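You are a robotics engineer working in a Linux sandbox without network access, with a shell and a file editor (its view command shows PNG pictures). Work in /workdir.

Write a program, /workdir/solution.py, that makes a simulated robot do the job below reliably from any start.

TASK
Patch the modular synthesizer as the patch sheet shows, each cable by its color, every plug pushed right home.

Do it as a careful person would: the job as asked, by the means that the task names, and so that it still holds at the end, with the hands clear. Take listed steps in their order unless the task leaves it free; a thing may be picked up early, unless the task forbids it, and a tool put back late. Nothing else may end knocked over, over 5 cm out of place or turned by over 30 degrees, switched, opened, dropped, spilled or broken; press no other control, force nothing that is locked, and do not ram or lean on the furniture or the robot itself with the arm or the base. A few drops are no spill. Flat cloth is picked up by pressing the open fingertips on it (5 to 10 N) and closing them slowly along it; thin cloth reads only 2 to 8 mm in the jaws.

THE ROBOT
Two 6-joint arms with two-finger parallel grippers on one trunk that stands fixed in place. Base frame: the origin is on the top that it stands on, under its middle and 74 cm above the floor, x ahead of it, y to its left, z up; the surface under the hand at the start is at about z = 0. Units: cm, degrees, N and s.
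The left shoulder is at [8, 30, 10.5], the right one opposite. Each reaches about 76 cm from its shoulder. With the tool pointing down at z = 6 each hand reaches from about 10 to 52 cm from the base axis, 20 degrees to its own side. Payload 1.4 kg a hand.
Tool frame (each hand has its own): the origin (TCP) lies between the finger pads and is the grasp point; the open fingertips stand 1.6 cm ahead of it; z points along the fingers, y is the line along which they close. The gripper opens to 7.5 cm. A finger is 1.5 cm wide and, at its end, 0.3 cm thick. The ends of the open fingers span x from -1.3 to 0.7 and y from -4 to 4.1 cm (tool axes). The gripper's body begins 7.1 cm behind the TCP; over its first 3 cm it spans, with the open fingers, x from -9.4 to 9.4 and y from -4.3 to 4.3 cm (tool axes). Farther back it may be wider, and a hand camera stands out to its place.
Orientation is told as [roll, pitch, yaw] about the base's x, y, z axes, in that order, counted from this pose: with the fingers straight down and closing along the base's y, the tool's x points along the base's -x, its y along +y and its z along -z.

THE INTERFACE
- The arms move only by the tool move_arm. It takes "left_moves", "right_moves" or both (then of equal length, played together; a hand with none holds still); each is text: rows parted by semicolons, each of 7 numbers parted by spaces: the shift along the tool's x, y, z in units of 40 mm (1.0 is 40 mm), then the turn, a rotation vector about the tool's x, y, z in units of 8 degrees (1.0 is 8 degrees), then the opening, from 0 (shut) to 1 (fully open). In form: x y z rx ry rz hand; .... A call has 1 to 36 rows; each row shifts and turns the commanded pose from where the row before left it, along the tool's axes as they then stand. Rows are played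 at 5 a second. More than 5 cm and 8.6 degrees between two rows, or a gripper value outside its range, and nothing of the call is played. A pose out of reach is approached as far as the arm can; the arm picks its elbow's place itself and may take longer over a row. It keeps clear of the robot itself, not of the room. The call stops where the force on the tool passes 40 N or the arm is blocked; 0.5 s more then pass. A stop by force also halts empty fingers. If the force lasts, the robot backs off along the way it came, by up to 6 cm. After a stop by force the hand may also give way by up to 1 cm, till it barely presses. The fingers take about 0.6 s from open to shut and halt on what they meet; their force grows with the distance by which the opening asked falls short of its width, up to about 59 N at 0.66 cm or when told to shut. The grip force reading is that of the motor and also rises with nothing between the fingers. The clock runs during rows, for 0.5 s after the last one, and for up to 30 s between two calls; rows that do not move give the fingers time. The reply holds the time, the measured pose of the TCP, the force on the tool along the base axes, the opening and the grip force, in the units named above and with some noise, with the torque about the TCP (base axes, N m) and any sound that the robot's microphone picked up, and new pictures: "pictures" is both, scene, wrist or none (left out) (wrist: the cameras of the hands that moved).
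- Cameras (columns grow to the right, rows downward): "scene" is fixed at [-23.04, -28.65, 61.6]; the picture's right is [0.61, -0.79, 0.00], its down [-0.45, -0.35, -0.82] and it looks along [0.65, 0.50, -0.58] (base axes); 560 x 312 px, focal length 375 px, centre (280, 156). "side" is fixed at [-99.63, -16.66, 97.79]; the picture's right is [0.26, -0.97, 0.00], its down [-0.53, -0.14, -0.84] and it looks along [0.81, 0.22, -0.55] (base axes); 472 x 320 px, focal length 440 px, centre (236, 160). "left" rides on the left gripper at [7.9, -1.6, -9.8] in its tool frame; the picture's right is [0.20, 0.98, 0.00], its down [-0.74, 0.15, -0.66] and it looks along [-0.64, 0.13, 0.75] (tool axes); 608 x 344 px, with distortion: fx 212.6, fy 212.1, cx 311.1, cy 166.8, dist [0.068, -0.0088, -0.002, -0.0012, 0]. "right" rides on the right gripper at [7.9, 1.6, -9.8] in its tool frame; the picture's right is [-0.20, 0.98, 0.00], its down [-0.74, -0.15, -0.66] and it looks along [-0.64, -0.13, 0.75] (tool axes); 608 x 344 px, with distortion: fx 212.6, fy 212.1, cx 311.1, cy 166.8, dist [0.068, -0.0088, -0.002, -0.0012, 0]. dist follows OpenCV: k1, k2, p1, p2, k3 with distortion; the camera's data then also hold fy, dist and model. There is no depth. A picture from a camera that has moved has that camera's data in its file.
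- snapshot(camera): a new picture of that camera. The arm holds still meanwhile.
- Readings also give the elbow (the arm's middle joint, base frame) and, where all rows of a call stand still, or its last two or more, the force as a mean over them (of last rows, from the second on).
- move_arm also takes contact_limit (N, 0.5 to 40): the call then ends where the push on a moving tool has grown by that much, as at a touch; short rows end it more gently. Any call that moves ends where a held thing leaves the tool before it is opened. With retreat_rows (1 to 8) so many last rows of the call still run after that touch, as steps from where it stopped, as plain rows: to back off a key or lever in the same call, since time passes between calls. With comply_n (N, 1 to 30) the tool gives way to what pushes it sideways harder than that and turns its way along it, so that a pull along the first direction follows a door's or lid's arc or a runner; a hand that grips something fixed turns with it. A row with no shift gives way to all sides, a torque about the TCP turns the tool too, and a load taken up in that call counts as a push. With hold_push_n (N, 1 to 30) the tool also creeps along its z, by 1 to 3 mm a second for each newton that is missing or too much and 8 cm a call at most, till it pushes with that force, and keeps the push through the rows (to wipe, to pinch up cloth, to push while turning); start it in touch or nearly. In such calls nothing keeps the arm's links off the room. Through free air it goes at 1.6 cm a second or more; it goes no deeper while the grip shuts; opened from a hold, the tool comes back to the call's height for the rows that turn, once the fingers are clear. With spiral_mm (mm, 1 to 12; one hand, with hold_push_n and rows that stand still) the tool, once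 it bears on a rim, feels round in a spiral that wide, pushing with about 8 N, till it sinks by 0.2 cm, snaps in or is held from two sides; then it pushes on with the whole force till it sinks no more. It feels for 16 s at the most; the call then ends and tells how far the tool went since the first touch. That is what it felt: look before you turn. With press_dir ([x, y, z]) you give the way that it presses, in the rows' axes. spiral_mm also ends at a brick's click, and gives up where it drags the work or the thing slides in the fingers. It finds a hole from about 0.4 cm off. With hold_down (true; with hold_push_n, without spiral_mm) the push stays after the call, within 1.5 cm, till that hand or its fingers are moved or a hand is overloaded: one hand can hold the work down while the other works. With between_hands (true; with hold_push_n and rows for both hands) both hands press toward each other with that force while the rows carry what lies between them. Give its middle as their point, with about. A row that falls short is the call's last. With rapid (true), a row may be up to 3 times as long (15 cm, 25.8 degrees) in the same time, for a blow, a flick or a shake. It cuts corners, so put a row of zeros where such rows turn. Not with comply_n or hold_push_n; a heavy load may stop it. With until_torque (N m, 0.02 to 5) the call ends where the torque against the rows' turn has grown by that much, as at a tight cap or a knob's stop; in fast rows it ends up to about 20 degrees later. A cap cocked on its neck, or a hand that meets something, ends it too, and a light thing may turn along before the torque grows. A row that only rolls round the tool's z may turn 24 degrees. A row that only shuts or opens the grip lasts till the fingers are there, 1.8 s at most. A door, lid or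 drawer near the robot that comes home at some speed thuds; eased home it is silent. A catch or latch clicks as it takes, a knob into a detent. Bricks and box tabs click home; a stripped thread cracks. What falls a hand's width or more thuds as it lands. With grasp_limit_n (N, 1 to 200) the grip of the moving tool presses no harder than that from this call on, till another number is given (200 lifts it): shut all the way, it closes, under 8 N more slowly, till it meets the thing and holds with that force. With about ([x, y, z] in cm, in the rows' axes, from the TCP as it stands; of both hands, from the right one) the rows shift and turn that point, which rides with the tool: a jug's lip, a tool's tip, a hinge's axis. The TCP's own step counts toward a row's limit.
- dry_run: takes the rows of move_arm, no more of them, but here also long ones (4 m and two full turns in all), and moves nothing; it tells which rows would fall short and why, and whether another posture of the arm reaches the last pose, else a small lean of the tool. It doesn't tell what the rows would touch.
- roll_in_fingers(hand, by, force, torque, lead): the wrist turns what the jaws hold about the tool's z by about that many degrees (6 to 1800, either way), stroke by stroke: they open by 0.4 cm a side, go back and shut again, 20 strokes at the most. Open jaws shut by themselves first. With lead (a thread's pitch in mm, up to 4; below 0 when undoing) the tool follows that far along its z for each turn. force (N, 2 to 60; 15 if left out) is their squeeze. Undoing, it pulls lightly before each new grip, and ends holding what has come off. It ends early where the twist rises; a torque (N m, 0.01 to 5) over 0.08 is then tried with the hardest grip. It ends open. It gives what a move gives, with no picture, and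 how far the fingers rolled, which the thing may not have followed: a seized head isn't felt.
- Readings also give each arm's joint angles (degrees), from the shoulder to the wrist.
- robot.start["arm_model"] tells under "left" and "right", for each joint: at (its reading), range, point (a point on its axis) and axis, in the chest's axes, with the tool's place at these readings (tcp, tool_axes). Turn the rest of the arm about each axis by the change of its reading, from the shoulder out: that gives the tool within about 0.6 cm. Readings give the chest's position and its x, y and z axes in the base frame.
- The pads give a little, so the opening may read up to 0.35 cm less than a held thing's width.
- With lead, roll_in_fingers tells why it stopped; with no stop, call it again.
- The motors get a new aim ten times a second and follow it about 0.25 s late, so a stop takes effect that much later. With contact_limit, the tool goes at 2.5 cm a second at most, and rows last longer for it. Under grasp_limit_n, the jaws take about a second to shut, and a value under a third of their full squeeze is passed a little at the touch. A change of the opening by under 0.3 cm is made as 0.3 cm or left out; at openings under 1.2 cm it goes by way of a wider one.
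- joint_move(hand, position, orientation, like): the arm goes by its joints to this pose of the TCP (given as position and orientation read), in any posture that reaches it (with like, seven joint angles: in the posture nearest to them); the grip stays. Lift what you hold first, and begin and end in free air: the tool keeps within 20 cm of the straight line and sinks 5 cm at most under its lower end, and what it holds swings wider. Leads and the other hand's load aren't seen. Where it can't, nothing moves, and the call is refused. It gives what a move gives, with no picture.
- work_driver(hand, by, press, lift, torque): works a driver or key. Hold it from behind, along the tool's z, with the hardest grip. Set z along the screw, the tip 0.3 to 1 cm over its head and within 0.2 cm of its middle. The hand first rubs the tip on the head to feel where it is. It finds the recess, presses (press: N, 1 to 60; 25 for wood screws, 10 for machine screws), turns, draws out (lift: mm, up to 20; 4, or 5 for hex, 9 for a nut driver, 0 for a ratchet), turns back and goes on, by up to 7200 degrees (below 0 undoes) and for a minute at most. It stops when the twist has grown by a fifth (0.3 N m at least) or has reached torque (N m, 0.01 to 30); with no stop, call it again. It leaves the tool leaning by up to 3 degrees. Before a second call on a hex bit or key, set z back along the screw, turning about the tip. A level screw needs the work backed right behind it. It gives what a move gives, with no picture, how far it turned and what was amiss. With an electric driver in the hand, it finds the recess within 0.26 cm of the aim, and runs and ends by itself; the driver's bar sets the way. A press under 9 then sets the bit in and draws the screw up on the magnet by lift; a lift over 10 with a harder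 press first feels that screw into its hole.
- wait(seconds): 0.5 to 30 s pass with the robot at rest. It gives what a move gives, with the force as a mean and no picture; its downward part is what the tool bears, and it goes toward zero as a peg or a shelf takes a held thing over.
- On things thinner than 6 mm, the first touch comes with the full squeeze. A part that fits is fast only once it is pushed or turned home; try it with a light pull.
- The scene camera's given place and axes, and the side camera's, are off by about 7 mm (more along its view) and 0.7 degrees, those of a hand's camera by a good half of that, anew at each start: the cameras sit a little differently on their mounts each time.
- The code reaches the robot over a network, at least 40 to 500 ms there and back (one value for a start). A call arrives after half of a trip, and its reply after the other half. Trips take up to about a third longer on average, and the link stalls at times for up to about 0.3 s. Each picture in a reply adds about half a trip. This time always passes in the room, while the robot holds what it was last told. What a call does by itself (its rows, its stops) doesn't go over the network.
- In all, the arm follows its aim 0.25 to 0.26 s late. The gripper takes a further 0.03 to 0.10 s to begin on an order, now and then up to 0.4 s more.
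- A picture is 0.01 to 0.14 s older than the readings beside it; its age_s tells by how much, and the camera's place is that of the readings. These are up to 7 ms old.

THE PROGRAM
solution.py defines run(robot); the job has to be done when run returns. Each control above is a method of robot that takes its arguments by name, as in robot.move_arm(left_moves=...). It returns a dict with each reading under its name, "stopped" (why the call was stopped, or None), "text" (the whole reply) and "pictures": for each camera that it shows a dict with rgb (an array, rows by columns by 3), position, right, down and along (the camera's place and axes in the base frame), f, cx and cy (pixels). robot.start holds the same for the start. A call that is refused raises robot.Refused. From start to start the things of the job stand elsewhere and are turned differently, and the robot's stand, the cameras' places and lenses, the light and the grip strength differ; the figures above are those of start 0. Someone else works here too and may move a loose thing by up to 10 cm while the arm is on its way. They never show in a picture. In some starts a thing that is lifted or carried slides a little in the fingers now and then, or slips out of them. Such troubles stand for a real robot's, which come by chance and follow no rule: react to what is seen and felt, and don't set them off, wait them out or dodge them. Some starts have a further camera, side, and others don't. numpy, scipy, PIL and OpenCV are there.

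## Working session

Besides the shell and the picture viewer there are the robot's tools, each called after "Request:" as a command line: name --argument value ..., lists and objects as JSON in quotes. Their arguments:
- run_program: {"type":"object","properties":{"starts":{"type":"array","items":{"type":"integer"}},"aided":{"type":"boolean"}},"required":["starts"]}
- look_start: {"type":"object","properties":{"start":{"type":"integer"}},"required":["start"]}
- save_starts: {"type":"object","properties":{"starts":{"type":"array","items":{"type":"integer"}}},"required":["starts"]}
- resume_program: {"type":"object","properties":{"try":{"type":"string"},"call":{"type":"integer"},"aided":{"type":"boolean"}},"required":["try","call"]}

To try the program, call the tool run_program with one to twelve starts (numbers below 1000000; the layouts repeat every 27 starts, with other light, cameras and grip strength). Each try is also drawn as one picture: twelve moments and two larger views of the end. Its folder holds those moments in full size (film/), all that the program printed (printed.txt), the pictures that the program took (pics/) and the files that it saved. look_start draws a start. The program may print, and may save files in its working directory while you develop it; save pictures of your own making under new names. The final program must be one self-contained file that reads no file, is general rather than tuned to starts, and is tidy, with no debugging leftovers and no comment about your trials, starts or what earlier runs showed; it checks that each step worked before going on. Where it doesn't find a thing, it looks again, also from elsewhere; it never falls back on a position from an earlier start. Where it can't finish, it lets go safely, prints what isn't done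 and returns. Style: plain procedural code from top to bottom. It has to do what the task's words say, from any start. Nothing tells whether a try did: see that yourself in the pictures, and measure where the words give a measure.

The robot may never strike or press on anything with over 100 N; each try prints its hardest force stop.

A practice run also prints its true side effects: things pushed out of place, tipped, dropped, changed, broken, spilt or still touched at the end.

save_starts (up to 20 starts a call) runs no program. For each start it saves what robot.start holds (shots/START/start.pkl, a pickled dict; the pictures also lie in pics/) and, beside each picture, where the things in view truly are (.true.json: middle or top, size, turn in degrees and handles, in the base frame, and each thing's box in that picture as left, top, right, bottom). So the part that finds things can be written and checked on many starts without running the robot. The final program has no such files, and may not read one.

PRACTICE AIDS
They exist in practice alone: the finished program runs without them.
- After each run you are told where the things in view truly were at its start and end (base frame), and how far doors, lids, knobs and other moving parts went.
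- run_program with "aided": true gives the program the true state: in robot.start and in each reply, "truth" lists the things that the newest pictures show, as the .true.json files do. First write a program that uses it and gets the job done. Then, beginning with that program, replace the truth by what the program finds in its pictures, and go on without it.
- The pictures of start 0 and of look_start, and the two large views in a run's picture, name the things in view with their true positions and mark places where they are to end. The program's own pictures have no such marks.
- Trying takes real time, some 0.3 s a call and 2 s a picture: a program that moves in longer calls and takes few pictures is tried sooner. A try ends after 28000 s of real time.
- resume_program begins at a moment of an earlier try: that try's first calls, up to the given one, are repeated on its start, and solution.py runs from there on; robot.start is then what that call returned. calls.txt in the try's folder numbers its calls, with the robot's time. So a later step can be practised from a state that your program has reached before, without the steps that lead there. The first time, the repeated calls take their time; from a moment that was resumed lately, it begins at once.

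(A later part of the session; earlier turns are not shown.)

```bash
cd /workdir && wc -l src/*.py
```

```text
   69 src/a_head.py
   75 src/b_kin.py
   58 src/c_cam.py
  146 src/d_panel.py
  167 src/e_room.py
   75 src/f_calib.py
  203 src/g_move.py
  102 src/h_look.py
  212 src/i_plug.py
  118 src/j_plan.py
  229 src/k_take.py
  227 src/l_insert.py
   51 src/m_sheet.py
   37 src/x_start.py
   16 src/z_run.py
 1785 total
```

```bash
cd /workdir && cat src/l_insert.py
```

```text
# ---------------------------------------------------------------- inserting plugs

HOVER = 0.8  # the tip's height over the panel from which it is set down
STROKES = (0.35, -0.55, 0.7, -0.85, 1.0, -1.1, 0.6)  # the joints' play and give take up about half a centimetre of each


def tip_of(arm):
    plug = held_plug(arm)
    return plug[:3] + TIP * plug[3:]


def carry(arm, jack):
    """Brings the held plug upright over a jack; returns the hand's azimuth."""
    azimuths = insertions(arm, arm.held, jack)[0]
    if len(azimuths) and arm.colour not in world.filled.values():
        # Coming low and from the front, it draws the cable's other plug onto the open table.
        back, tilt = grid((20, 16), (50, 35, 20, 5))
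        fronts = on_plane(world.panel, (JACK_UV[jack][0], 0)) - world.panel[1][:, 1] * back[:, None] + UP * 7
        q = joints_of(arm, fronts, pointing(azimuths[0], tilt))
        q = q[(joint_room(q) > 5) & (clearance(arm, q, arm.width, standing_rods()) > 2.5)]
        if len(q):
            travel(arm, q)
    return azimuths[travel(arm, joints_of(arm, *upright_pose(arm.held, jack_place(jack) + UP * 4.5, azimuths)), picture=True)]


def post_watch(arm, jack, azimuth):
    """Brings the other hand's camera to where it has the held plug in view from the side, all the way into the jack."""
    helper, spot = other(arm), jack_place(jack) + 2.5 * UP
    entering, pushing = (joints_of(arm, *pose) for pose in (upright_pose(arm.held, jack_place(jack), azimuth), pushing_pose(arm, jack, azimuth)))
    q, places = look_postures(helper, spot, (19, 23, 28, 34), (22, 35, 48), standing_rods() + arm_rods(arm, arm.q) + arm_rods(arm, pushing))
    sights = spot + unit(places - spot)[:, None] * np.arange(3, 19, 0.8)[:, None]
    centres, radii = robot_balls(arm, entering, 1.1)
    cost = 20.0 * ((length(sights[:, :, None] - centres) - radii).min((1, 2)) < 1)
    cost += 4 * sum(rod_distance(sights, a, b + UP * 2).min(1) < 1.6 for a, b, _ in standing_rods())
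    cost += 8 * (unit((spot - places) * [1, 1, 0]) @ heading(azimuth) + 0.2) ** 2 + 0.4 * length(places - spot)
    cost += 0.5 * among_cords(helper, q) + 0.1 * effort(q, helper.q) + world.dice.uniform(0, 0.5, len(q))
    helper.parked = False
    travel(helper, q[np.argsort(cost)[:12]], picture=True)


def watch_held(arm, azimuth, doubt):
    """Corrects the held plug's place and lean, which are off by about doubt, by the other hand's view of it."""
    view, (p, R), ahead = see(other(arm)), true_pose(arm), heading(azimuth)
    near = finger_shapes(arm.width, np.sign((view["p"] - p) @ R[:, 1]))
    view["free"] = view["free"] * uncovered(view, [p + shape @ R.T for shape in near])
    shifts = doubt * ahead, 0.15 * heading(azimuth + 90), (doubt - 0.2) * UP
    plug, score = adjusted(view, arm.colour, held_plug(arm), [*map(shifting, shifts), tilting(0.4 * doubt * ahead)])
    if score > 0.15:
        hold(arm, plug)


def set_down(arm, target, azimuth, rub, upright=True):
    """Sets the tip down on the panel and maybe rubs it sideways, so that it drops into a hole nearby."""
    hover = HOVER if rub else 2 * HOVER
    R = upright_pose(arm.held, target, azimuth)[1] if upright else true_pose(arm)[1]
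    follow(arm, line_to(arm, target + UP * hover - R @ (arm.held[:3] + TIP * arm.held[3:]), R), speed=0.3)
    watch_held(arm, azimuth, 0.2)
    for _ in range(3):
        tip = tip_of(arm)
        fall = joint_ways(arm, tip)[1]
        miss = target + fall * hover / fall[2] - tip
        if length(miss - fall * miss[2] / fall[2]) > (0.08 if rub else 0.4) or abs(miss[2]) > 0.4:
            nudge(arm, tip, miss)
    sink = tip_of(arm)[2] - target[2] + (0.35 if rub else 0.7)
    steps = [(sink * share, 0, 0.7) for share in np.linspace(0.3, 1, 4 if rub else 7)] + [(sink, 0, 2.5 if rub else 1.5)] * 2
    if rub:
        steps += [(sink, stroke, 2.5) for stroke in STROKES for _ in range(3)] + [(sink, 0, push) for push in (2.5, 5, 6, 6, 6)]
    if not press(arm, tip_of(arm), steps) or arm.width < 0.85:
        raise RuntimeError("the plug has slipped")
    relax(arm)


def swing_up(arm, azimuth, tilt, push):
    """While the tip stays where it is pushed down, the hand turns to a tilt over the lightly held plug and sets it upright."""
    (p, R), tip, pivot = true_pose(arm), tip_of(arm), pivot_of(arm.held)
    turns = np.linspace(0, angle_between(R[:, 2], -UP) - tilt, 10)
    axes = np.array([turn(heading(azimuth + 90) * angle) @ R for angle in turns])
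    places = between(p + R @ pivot, tip + UP * (TIP + lead_of(arm.held)), len(turns))
    bear(arm, places - axes @ pivot, axes, push)
    relax(arm)
    hold(arm, np.r_[tip + TIP * UP, -UP])


def insert(arm, jack):
    """Finds a jack with the tip of the held plug; returns the hand's azimuth."""
    azimuth, place = carry(arm, jack), jack_place(jack)
    see(arm)
    post_watch(arm, jack, azimuth)
    watch_held(arm, azimuth, 0.4)
    for squeeze in (LIGHT_SQUEEZE, LIGHT_SQUEEZE / 2):
        if slant_of(arm.held) > 64:
            set_down(arm, place + heading(azimuth + 90), azimuth, rub=False, upright=False)
            grip(arm, 0, squeeze=squeeze)
            swing_up(arm, azimuth, 52, 3)
            grip(arm, 0)
            watch_held(arm, azimuth, 0.4)
    azimuth = min(insertions(arm, arm.held, jack)[0], key=lambda option: abs(option - azimuth), default=None)
    if azimuth is None:
        raise RuntimeError("the plug sits awkwardly in the fingers")
    set_down(arm, place + heading(azimuth + 90), azimuth, rub=False)
    for offset in (0, 0, 0.15, -0.15, 0.3, -0.3):
        hold(arm, held_plug(arm) + shifting((PANEL_HEIGHT - tip_of(arm)[2]) * UP))
        watch_held(arm, azimuth, 0.2)
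        set_down(arm, place + (offset - 0.1) * heading(azimuth), azimuth, rub=True)
        miss = tip_of(arm) - place
        if miss[2] < -0.2 and length(miss[:2]) < 0.5:
            world.filled[jack] = arm.colour
            return azimuth
    raise RuntimeError("the plug did not find the jack")


def stand_up(arm, jack, azimuth):
    """Works the pin into the mouth of the jack, then brings the hand above the plug, where the arm can push harder."""
    grip(arm, 0, squeeze=LIGHT_SQUEEZE)
    p, R = true_pose(arm)
    sways = 0.2 * np.sin(np.radians(np.arange(0, 721, 45)))
    most = min(0.9 * strength(arm, true_joints(arm), p), 12)
    bear(arm, p + sways[:, None] * heading(azimuth), R, np.linspace(6, most, len(sways)))
    relax(arm)
    hold(arm, np.r_[tip_of(arm) + TIP * UP, -UP])
    swing_up(arm, azimuth, pushing_slant(arm, jack, np.array([azimuth]))[0][0], 4)


def push_in(arm, jack):
    """Pushes ever harder, rocking the hand about the pin, until the plug snaps home or the arm can do no more; lets it go."""
    most, place = min(strength(arm, true_joints(arm), jack_place(jack)), FIRM), jack_place(jack)
    grip(arm, 0, squeeze=30)
    for share, rock in ((0.45, 5), (0.7, 3.5), (1, 0)):
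        if world.snapped or arm.width < 0.85:
            break
        if rock:
            p, R = true_pose(arm)
            turns = np.array([turn(R[:, 1] * rock * wave) for wave in np.sin(np.radians(np.arange(0, 361, 22.5)))])
            bear(arm, place + turns @ (p - place), turns @ R, share * most)
        else:
            press(arm, place, [(0.1, 0.1 * (-1) ** (row // 2), most) for row in range(7)])
    relax(arm)
    grip(arm, 2.6)
    arm.held = None


def pushing_pose(arm, jack, azimuth):
    slant = pushing_slant(arm, jack, np.array([azimuth]))[0][0]
    return upright_pose(held_at(slant), jack_place(jack) - UP * 0.6, azimuth)


def reach_for_standing(jack):
    """Brings open fingers over the plug that stands in a jack; returns the arm and the hand's azimuth."""
    options = [(cost + world.dice.uniform(0, 1.5), arm.side, azimuth) for arm in ARMS for slant in (24, 36)
               for azimuth, cost in zip(*insertions(arm, held_at(slant), jack))]
    if not options:
        raise RuntimeError("the jack is out of reach")
    _, side, azimuth = min(options)
    arm = LEFT if side == LEFT.side else RIGHT
    take_turn(arm)
    arm.gap = 2.6
    p, R = pushing_pose(arm, jack, azimuth)
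    travel(arm, [joints_of(arm, p + 5 * way_out(R), R)], picture=True)
    see(arm)
    return arm, azimuth


def regrip(arm, jack, azimuth):
    """Takes a plug that stands in its jack from more above, where the arm can push harder."""
    get_in_step(arm)
    follow(arm, line_to(arm, *pushing_pose(arm, jack, azimuth)), speed=0.4, picture=True)
    see(arm)
    reach(arm, *pushing_pose(arm, jack, azimuth))
    grip(arm, 0)
    if 0.85 < arm.width < 1.5:
        return
    if jack in world.doubtful:
        world.last_seen[world.filled.pop(jack)] = jack_place(jack)
    world.doubtful ^= {jack}
    raise RuntimeError("the fingers found no plug in the jack")


def plug_in(colour, jack, whim):
    """Puts a plug of a colour into a jack, unless one stands there, and pushes it until it snaps home."""
    world.snapped = False
    arm = None if jack in world.filled else fetch(colour, jack, whim)
    if arm:
        azimuth = insert(arm, jack)
        stand_up(arm, jack, azimuth)
        push_in(arm, jack)
    else:
        arm, azimuth = reach_for_standing(jack)
    for _ in range(2):
        if not world.snapped:
            regrip(arm, jack, azimuth)
            push_in(arm, jack)
    world.last_seen[colour] = on_plane(world.panel, (JACK_UV[jack][0], -15)) * [1, 1, 0]
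    withdraw(arm, 5)
    if not world.snapped:
        raise RuntimeError("the plug did not snap home")


def back_off(arm, jack):
    """After a mishap, the hand lays down what it holds, or else lets it go, and rises."""
    if arm.held is not None and arm.width > 0.5 and jack not in world.filled:
        with suppress(RuntimeError):
            withdraw(arm, 4)
            take_turn(arm)
            lay_down(arm, {arm.name: insertion_costs(arm, jack) for arm in ARMS})
            return
    if arm.held is not None:
        world.last_seen[arm.colour], arm.held = true_pose(arm)[0] * [1, 1, 0], None
    get_in_step(arm)
    relax(arm)
    grip(arm, max(arm.gap, 2.6))
    if among_cords(arm, true_joints(arm)) > 0:
        with suppress(RuntimeError):
            withdraw(arm, 5)


def connect(colour, jack):
    """Tries several times to get a plug home in a jack; tells whether it did."""
    for attempt in range(6):
        try:
            plug_in(colour, jack, whim=0.6 * attempt)
            return True
        except RuntimeError:
            for arm in (arm for arm in ARMS if not arm.parked):
                back_off(arm, jack)
        if world.snapped:
            return True
    return False
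```

```bash
cd /workdir && cat src/a_head.py src/g_move.py src/h_look.py
```

```text
"""Patches the modular synthesizer as its patch sheet shows. Units: cm, degrees, N."""
import math
from contextlib import suppress
from functools import lru_cache
from itertools import product
from types import SimpleNamespace

import cv2
import numpy as np
from scipy.optimize import least_squares
from scipy.sparse.csgraph import dijkstra
from scipy.spatial.transform import Rotation

# What is known of the room, and of each arm, as the job goes on.
world = SimpleNamespace()
LEFT, RIGHT = ARMS = SimpleNamespace(name="left", side=1), SimpleNamespace(name="right", side=-1)

# ---------------------------------------------------------------- geometry

UP = np.array([0.0, 0.0, 1.0])
TOOL_DOWN = np.diag([-1.0, 1.0, -1.0])


def unit(v):
    v = np.asarray(v, float)
    return v / np.maximum(np.linalg.norm(v, axis=-1, keepdims=True), 1e-12)


def turn(vector):
    """Rotation matrix of a rotation vector in degrees."""
    return cv2.Rodrigues(np.radians(np.asarray(vector, float)))[0]


def turn_of(matrix):
    return Rotation.from_matrix(matrix).as_rotvec(degrees=True)


def about_axis(axis, degrees):
    """Rotation matrices about x, y or z (0, 1, 2) for any array of angles."""
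    cos, sin = np.cos(np.radians(degrees)), np.sin(np.radians(degrees))
    a, b = (axis + 1) % 3, (axis + 2) % 3
    matrix = np.zeros(np.shape(degrees) + (3, 3))
    matrix[..., axis, axis] = 1
    matrix[..., a, a] = matrix[..., b, b] = cos
    matrix[..., b, a], matrix[..., a, b] = sin, -sin
    return matrix


def heading(azimuth):
    return about_axis(2, azimuth)[..., 0]


def azimuth_of(v):
    return math.degrees(math.atan2(v[1], v[0]))


def angle_between(a, b):
    return np.degrees(np.arccos(np.clip((unit(a) * unit(b)).sum(-1), -1, 1)))


def length(v):
    return np.linalg.norm(v, axis=-1)


def grid(*choices):
    """Every combination of the choices, as one array for each."""
    return [a.ravel() for a in np.meshgrid(*(np.asarray(c, float) for c in choices), indexing="ij")]


# ---------------------------------------------------------------- moving

FRICTION = np.array([0.35, 1.3, 1.1, 1.35, 1.1, 1.1])  # degrees by which a joint trails its aim, to begin with
FINE = np.array([0.06, 0.06, 0.08, 0.12, 0.12, 0.3])  # degrees within which a joint counts as there
FULL_SQUEEZE, LIGHT_SQUEEZE = 200, 12  # N; in a light grip a plug can turn between the pads


def take_reply(reply):
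    world.reply = reply
    world.snapped |= "snap" in str(reply.get("heard"))
    for arm in ARMS:
        R = Rotation.from_euler("xyz", reply[f"{arm.name}_orientation"], degrees=True).as_matrix() @ TOOL_DOWN
        q = joints_of(arm.drawn, np.array(reply[f"{arm.name}_position"], float), R)
        if arm.q is not None:
            forget_passing(arm, np.maximum(np.abs(q - arm.q) - 0.1, 0))
        arm.q, arm.width = q, reply[f"{arm.name}_grip_width"]


def rows_between(arm, a, b, speed):
    """Postures from a to b, close enough for one row each."""
    count = 1
    while True:
        path = between(a, b, count)
        p, R = tool_pose(arm, np.vstack([a, path]))
        turned = length(turn_of(np.swapaxes(R[:-1], 1, 2) @ R[1:]))
        excess = max(length(np.diff(p, axis=0)).max() / 4.6, turned.max() / 8.2) / speed
        if excess <= 1:
            return list(path)
        count = max(count + 1, int(count * excess))


def play(arm, aims, speed=1.0, picture=False):
    """Commands the joints through aims; tells whether all of it was played."""
    aims = [arm.aim, *np.clip(aims, JOINT_LOW - [0, 25, 0, 0, 6, 0], JOINT_HIGH + [0, 0, 0, 0, 6, 0])]
    path = [q for a, b in zip(aims, aims[1:]) for q in rows_between(arm, a, b, speed)]
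    while path:
        part, path = path[:36], path[36:]
        p, R = tool_pose(arm, np.array([arm.aim, *part]))
        shifts = np.einsum("nab,na->nb", R[:-1], np.diff(p, axis=0)) / 4
        turns = turn_of(np.swapaxes(R[:-1], 1, 2) @ R[1:]) / 8
        rows = "; ".join(" ".join(f"{x:.5f}" for x in (*s, *t, arm.gap / FULL_GAP)) for s, t in zip(shifts, turns))
        reply = world.robot.move_arm(**{f"{arm.name}_moves": rows}, grasp_limit_n=arm.squeeze,
                                     pictures="wrist" if picture and not path else "none")
        take_reply(reply)
        arm.aim = part[-1]
        if reply["stopped"] or "out of reach" in reply["text"]:
            arm.aim, arm.in_step = arm.q, False
            return False
    return True


def get_in_step(arm):
    """After a stop the robot's commanded pose isn't known exactly; a joint move sets it anew."""
    if arm.in_step:
        return
    q = np.clip(arm.q, JOINT_LOW + 1, JOINT_HIGH - 1)
    p, R = tool_pose(arm.drawn, q)
    orientation = Rotation.from_matrix(R @ TOOL_DOWN).as_euler("xyz", degrees=True)
    try:
        take_reply(world.robot.joint_move(hand=arm.name, position=p.tolist(), orientation=orientation.tolist(),
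                                          like=list(world.reply[f"{arm.name}_joint angles"])))
        arm.aim, arm.in_step = q, True
    except world.robot.Refused:
        pass


def at_ease(arm, q):
    """The aim at which the joints stay at the readings q."""
    return q + arm.lag.mean(0)


def follow(arm, path, speed=1.0, picture=False, learn=True, pushes=None):
    """Leads the joints' readings along path, each aim ahead by what friction and any downward push (N) take."""
    start, at, way, aim = arm.q, arm.q, np.zeros(6), at_ease(arm, arm.q)
    aims = []
    for q, push in zip(path, np.zeros(len(path)) if pushes is None else pushes):
        moving = np.abs(q - at) > FINE
        way = np.where(moving, np.sign(q - at), way)
        lag = np.where(way > 0, arm.lag[1], arm.lag[0])
        load = joint_torques(arm, q, tool_pose(arm, q)[0], -push * UP) / STIFFNESS
        if np.abs(q - at).max() > 4 and not push:
            aims.append(np.where(moving, at + lag, aim))
        aim = np.where(moving, q + lag, aim)
        aims.append(aim + load)
        arm.way = np.clip(arm.way + np.where(moving, q - at, 0) / 0.15, -1, 1)
        at = np.where(moving, q, at)
    if not play(arm, [*aims, aims[-1], aims[-1], at_ease(arm, path[-1]) + load], speed, picture):
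        raise RuntimeError("the arm was stopped")
    if learn and pushes is None:
        stuck = np.abs(arm.q - start) < np.minimum(FINE, np.abs(at - start) / 2)
        change = 0.7 * np.clip(at - arm.q + 0.1 * way * stuck, -0.5, 0.5)
        arm.lag = np.clip(arm.lag + change * [way < 0, way > 0], [-2.5 * FRICTION, -FRICTION], [FRICTION, 2.5 * FRICTION])


def bear(arm, p, R, pushes):
    """Leads the tool through true poses, pushing down all the while."""
    q = joints_of(arm, p, R)
    if joint_room(q).min() < -1:
        raise RuntimeError("a pose is out of reach")
    follow(arm, [as_read(arm, posture) for posture in q], pushes=np.broadcast_to(pushes, len(q)))


def line_to(arm, p, R):
    """Readings along the straight way of the tool from where it is to a true pose."""
    here, axes = true_pose(arm)
    swing = turn_of(R @ axes.T)
    shares = between(0, 1, int(max(length(p - here) / 1.2, length(swing) / 4)) + 1)
    path = joints_of(arm, here + (p - here) * shares, np.array([turn(swing * s) for s in shares]) @ axes)
    if joint_room(path[-1]) < -1:
        raise RuntimeError("a pose is out of reach")
    return [as_read(arm, q) for q in path]


def reach(arm, p, R):
    """Brings the tool to a true pose, even against the pull of a cord."""
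    path = line_to(arm, p, R)
    follow(arm, path, speed=0.35)
    for _ in range(3):
        if length(true_pose(arm)[0] - p) > 0.25:
            behind = np.clip(path[-1] - arm.q, -2 * FRICTION, 2 * FRICTION) * [1, 0.5, 0.5, 1, 1, 1]
            loosen = np.sign(behind) * (np.abs(behind) > FINE) * np.ptp(arm.lag, axis=0) / 2
            play(arm, [arm.aim + behind + loosen] * 3 + [arm.aim + behind])


def joint_ways(arm, point):
    """How a point of the hand moves for each degree of each joint."""
    points, axes, _, _ = joint_lines(arm, true_joints(arm))
    return np.radians(np.cross(axes, point - points))


def nudge(arm, point, shift):
    """Shifts a point of the hand a little, by the three joints that do it most finely."""
    joints = [1, 3, 4]
    ways = joint_ways(arm, point)[joints]
    change = np.zeros(6)
    change[joints] = np.linalg.solve(ways @ ways.T + 1e-4 * np.eye(3), ways @ shift)
    follow(arm, [as_read(arm, true_joints(arm) + change)])


def press(arm, point, steps):
    """Bears on something with a point of the hand, by aiming the soft joints beyond where they can get.

    Each step lowers the point by the shoulder, strokes it sideways by the base joint (cm) and pushes down (N).
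    """
    sideways, downward = joint_ways(arm, point)[:2]
    aims = []
    for sink, stroke, push in steps:
        turns = np.array([stroke / length(sideways), sink / -downward[2], 0, 0, 0, 0])
        torques = joint_torques(arm, true_joints(arm), point, np.sign(stroke) * unit(sideways) - push * UP)
        aims.append(at_ease(arm, arm.q) + turns + np.sign(turns) * np.ptp(arm.lag, axis=0) / 2 + torques / STIFFNESS)
    return play(arm, aims)


def relax(arm, picture=False):
    play(arm, [at_ease(arm, arm.q)] * 2, picture=picture)


def way_out(R):
    """The direction, upwards for the most part, in which open fingers leave a plug."""
    return unit(UP - R[..., 1] * R[..., 2, 1, None] - 0.4 * R[..., 2])


def withdraw(arm, distance):
    """Lifts the hand, if need be drawing it in as well."""
    get_in_step(arm)
    p, R = true_pose(arm)
    ends = p + distance * unit(way_out(R) + np.array([0, 0.5, 1, -0.5])[:, None] * unit((arm.base - p) * [1, 1, 0]))
    best = np.argmax(np.minimum(joint_room(joints_of(arm, ends, R)), 1))
    follow(arm, line_to(arm, ends[best], R), speed=0.45, learn=False)


def grip(arm, gap, picture=False, squeeze=FULL_SQUEEZE):
    arm.gap, arm.squeeze = gap, squeeze
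    play(arm, [arm.aim], picture=picture)


def travel(arm, goals, picture=False):
    """Goes through free air to the first of the true postures that there is a way to, and returns its index."""
    get_in_step(arm)
    for index, goal in enumerate(goals):
        path = plan_path(arm, true_joints(arm), goal)
        if path:
            follow(arm, [as_read(arm, q) for q in path], picture=picture)
            return index
    raise RuntimeError("found no free way")


def park(arm):
    """Raises an arm out of the other's way, pointing as far aside as the wall allows."""
    yaws = np.arange(75, -61, -15) * arm.side
    q = np.array([(yaw, -12, 50, 10, 0, 0) for yaw in yaws], float)
    centres, radii = robot_balls(arm, q, FULL_GAP)
    q = q[np.argsort(np.maximum(3 - (room_distance(centres, 21) - radii).min(1), 0), kind="stable")]
    arm.at_rest, arm.parked = arm_rods(arm, q[travel(arm, q)]), True


def take_turn(arm):
    """Only one arm works at a time."""
    if not other(arm).parked:
        park(other(arm))
    arm.parked = False


# ---------------------------------------------------------------- looking

def finger_shapes(width, sign):
    """Convex pieces of a finger, by their corners in tool axes."""
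    return [np.array([(x, sign * (width / 2 + y), z) for z, rear, thick in pair for x in (FINGER_FRONT, rear) for y in (0, thick)])
            for pair in zip(FINGER, FINGER[1:] + ((-6.9, -5.5, 2.4),))]


def uncovered(view, shapes):
    """Where in a view none of some convex shapes is."""
    free = np.ones(view["grey"].shape, np.uint8)
    for shape in shapes:
        cv2.fillConvexPoly(free, cv2.convexHull(np.round(project(view, shape)).astype(np.int32)), 0)
    return cv2.erode(free, np.ones((3, 3), np.uint8))


def snapshot(name):
    return view_of(name, world.robot.snapshot(camera=name)["pictures"][name])


def hand_view(arm):
    """What the hand's camera shows now, from where the filter believes it to be."""
    picture = world.reply["pictures"].get(arm.name)
    view = dict(view_of(arm.name, picture) if picture else snapshot(arm.name), **hand_camera(arm))
    palm = np.column_stack(grid((-4, 1.2), np.linspace(-4.7, 4.7, 7), (-6.0, -8.5)))
    hand = [palm, *finger_shapes(arm.width, 1), *finger_shapes(arm.width, -1)]
    return dict(view, free=uncovered(dict(view, p=arm.mount[0], R=arm.mount[1]), hand))


def see(arm):
    """The hand camera's view; where it shows the panel, the calibration is brought up to date with it."""
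    view = hand_view(arm)
    fitted = register(view, world.panel, (0.5, 1.0) if arm.calibrated else (3, 5))
    if fitted is None:
        return view
    learn_from(arm, fitted)
    arm.calibrated = True
    return dict(fitted, **hand_camera(arm))


def find_panel(view):
    """How well the panel matches where it matches best, all over the table, and its x, y and yaw there."""
    matches = [(*best_shift(view, level_plane(45, -8, yaw), 35, 0.5), yaw) for yaw in range(-165, -14, 3)]
    score, shift, yaw = max(matches, key=lambda match: match[0])
    return score, np.r_[on_plane(level_plane(45, -8, yaw), shift)[:2], yaw]


def look_postures(arm, target, distances, elevations, rods):
    """Postures, and the camera's places, from which it has the target in the free part of its picture."""
    bearing = azimuth_of(target - arm.base)
    distance, elevation, azimuth, spin = grid(distances, elevations, bearing + np.arange(0, 360, 30), np.arange(0, 360, 30))
    sight = pointing(azimuth, 90 - elevation, spin)
    R = sight @ about_axis(1, 20)
    place = target - sight[..., 2] * distance[:, None]
    q = joints_of(arm, place - R @ arm.mount[0], R)
    fit = np.flatnonzero(joint_room(q) > 8)
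    fit = fit[clearance(arm, q[fit], arm.width, rods) > 3]
    return q[fit], place[fit]


def look_at(arms, spot, distances, elevations, earlier=(), facing=()):
    """A view of a spot by the first of some arms that can take one.

    If it can be done, it is from another side than the earlier views, and faces one of some azimuths.
    """
    for arm in arms:
        q, places = look_postures(arm, spot, distances, elevations, standing_rods())
        if len(q):
            break
    cost = 0.3 * effort(q, arm.q) + among_cords(arm, q) + 30 * behind_synth(spot + UP, places) + 0.4 * length(places - spot)
    cost += world.dice.uniform(0, 1, len(q))
    for view in earlier:
        cost += 0.5 * np.maximum(40 - angle_between(places - spot, view["p"] - spot), 0)
    if len(facing):
        cost += 0.3 * angle_between((spot - places)[:, None] * [1, 1, 0], heading(np.array(facing))).min(1)
    take_turn(arm)
    travel(arm, q[np.argsort(cost)[:12]], picture=True)
    return see(arm)


def handiest(spot):
    """The arms, first the one at work, unless the other is much nearer to a spot."""
    return sorted(ARMS, key=lambda arm: length(spot - arm.base) + 12 * arm.parked)


def calibrate(arm):
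    """Shows the panel to an arm's camera from several sides."""
    views = []
    for u in (0, -6, 6, 0, -6, 6, 0):
        distances, elevations = ((22, 28, 36), (35, 50, 70)) if arm.calibrated else ((32, 38, 44), (50, 65))
        views.append(look_at([arm], on_plane(world.panel, (u, -2)), distances, elevations, views))
        if sum("marks" in view for view in views) == 3:
            return
    raise RuntimeError("the panel is not to be seen")


def pin_panel():
    """Takes the panel's place as given from now on, so that places once measured stay true."""
    shared = world.doubt[:, :3]
    world.doubt = world.doubt - shared @ np.linalg.solve(shared[:3] + 1e-4 * np.eye(3), shared.T)
```

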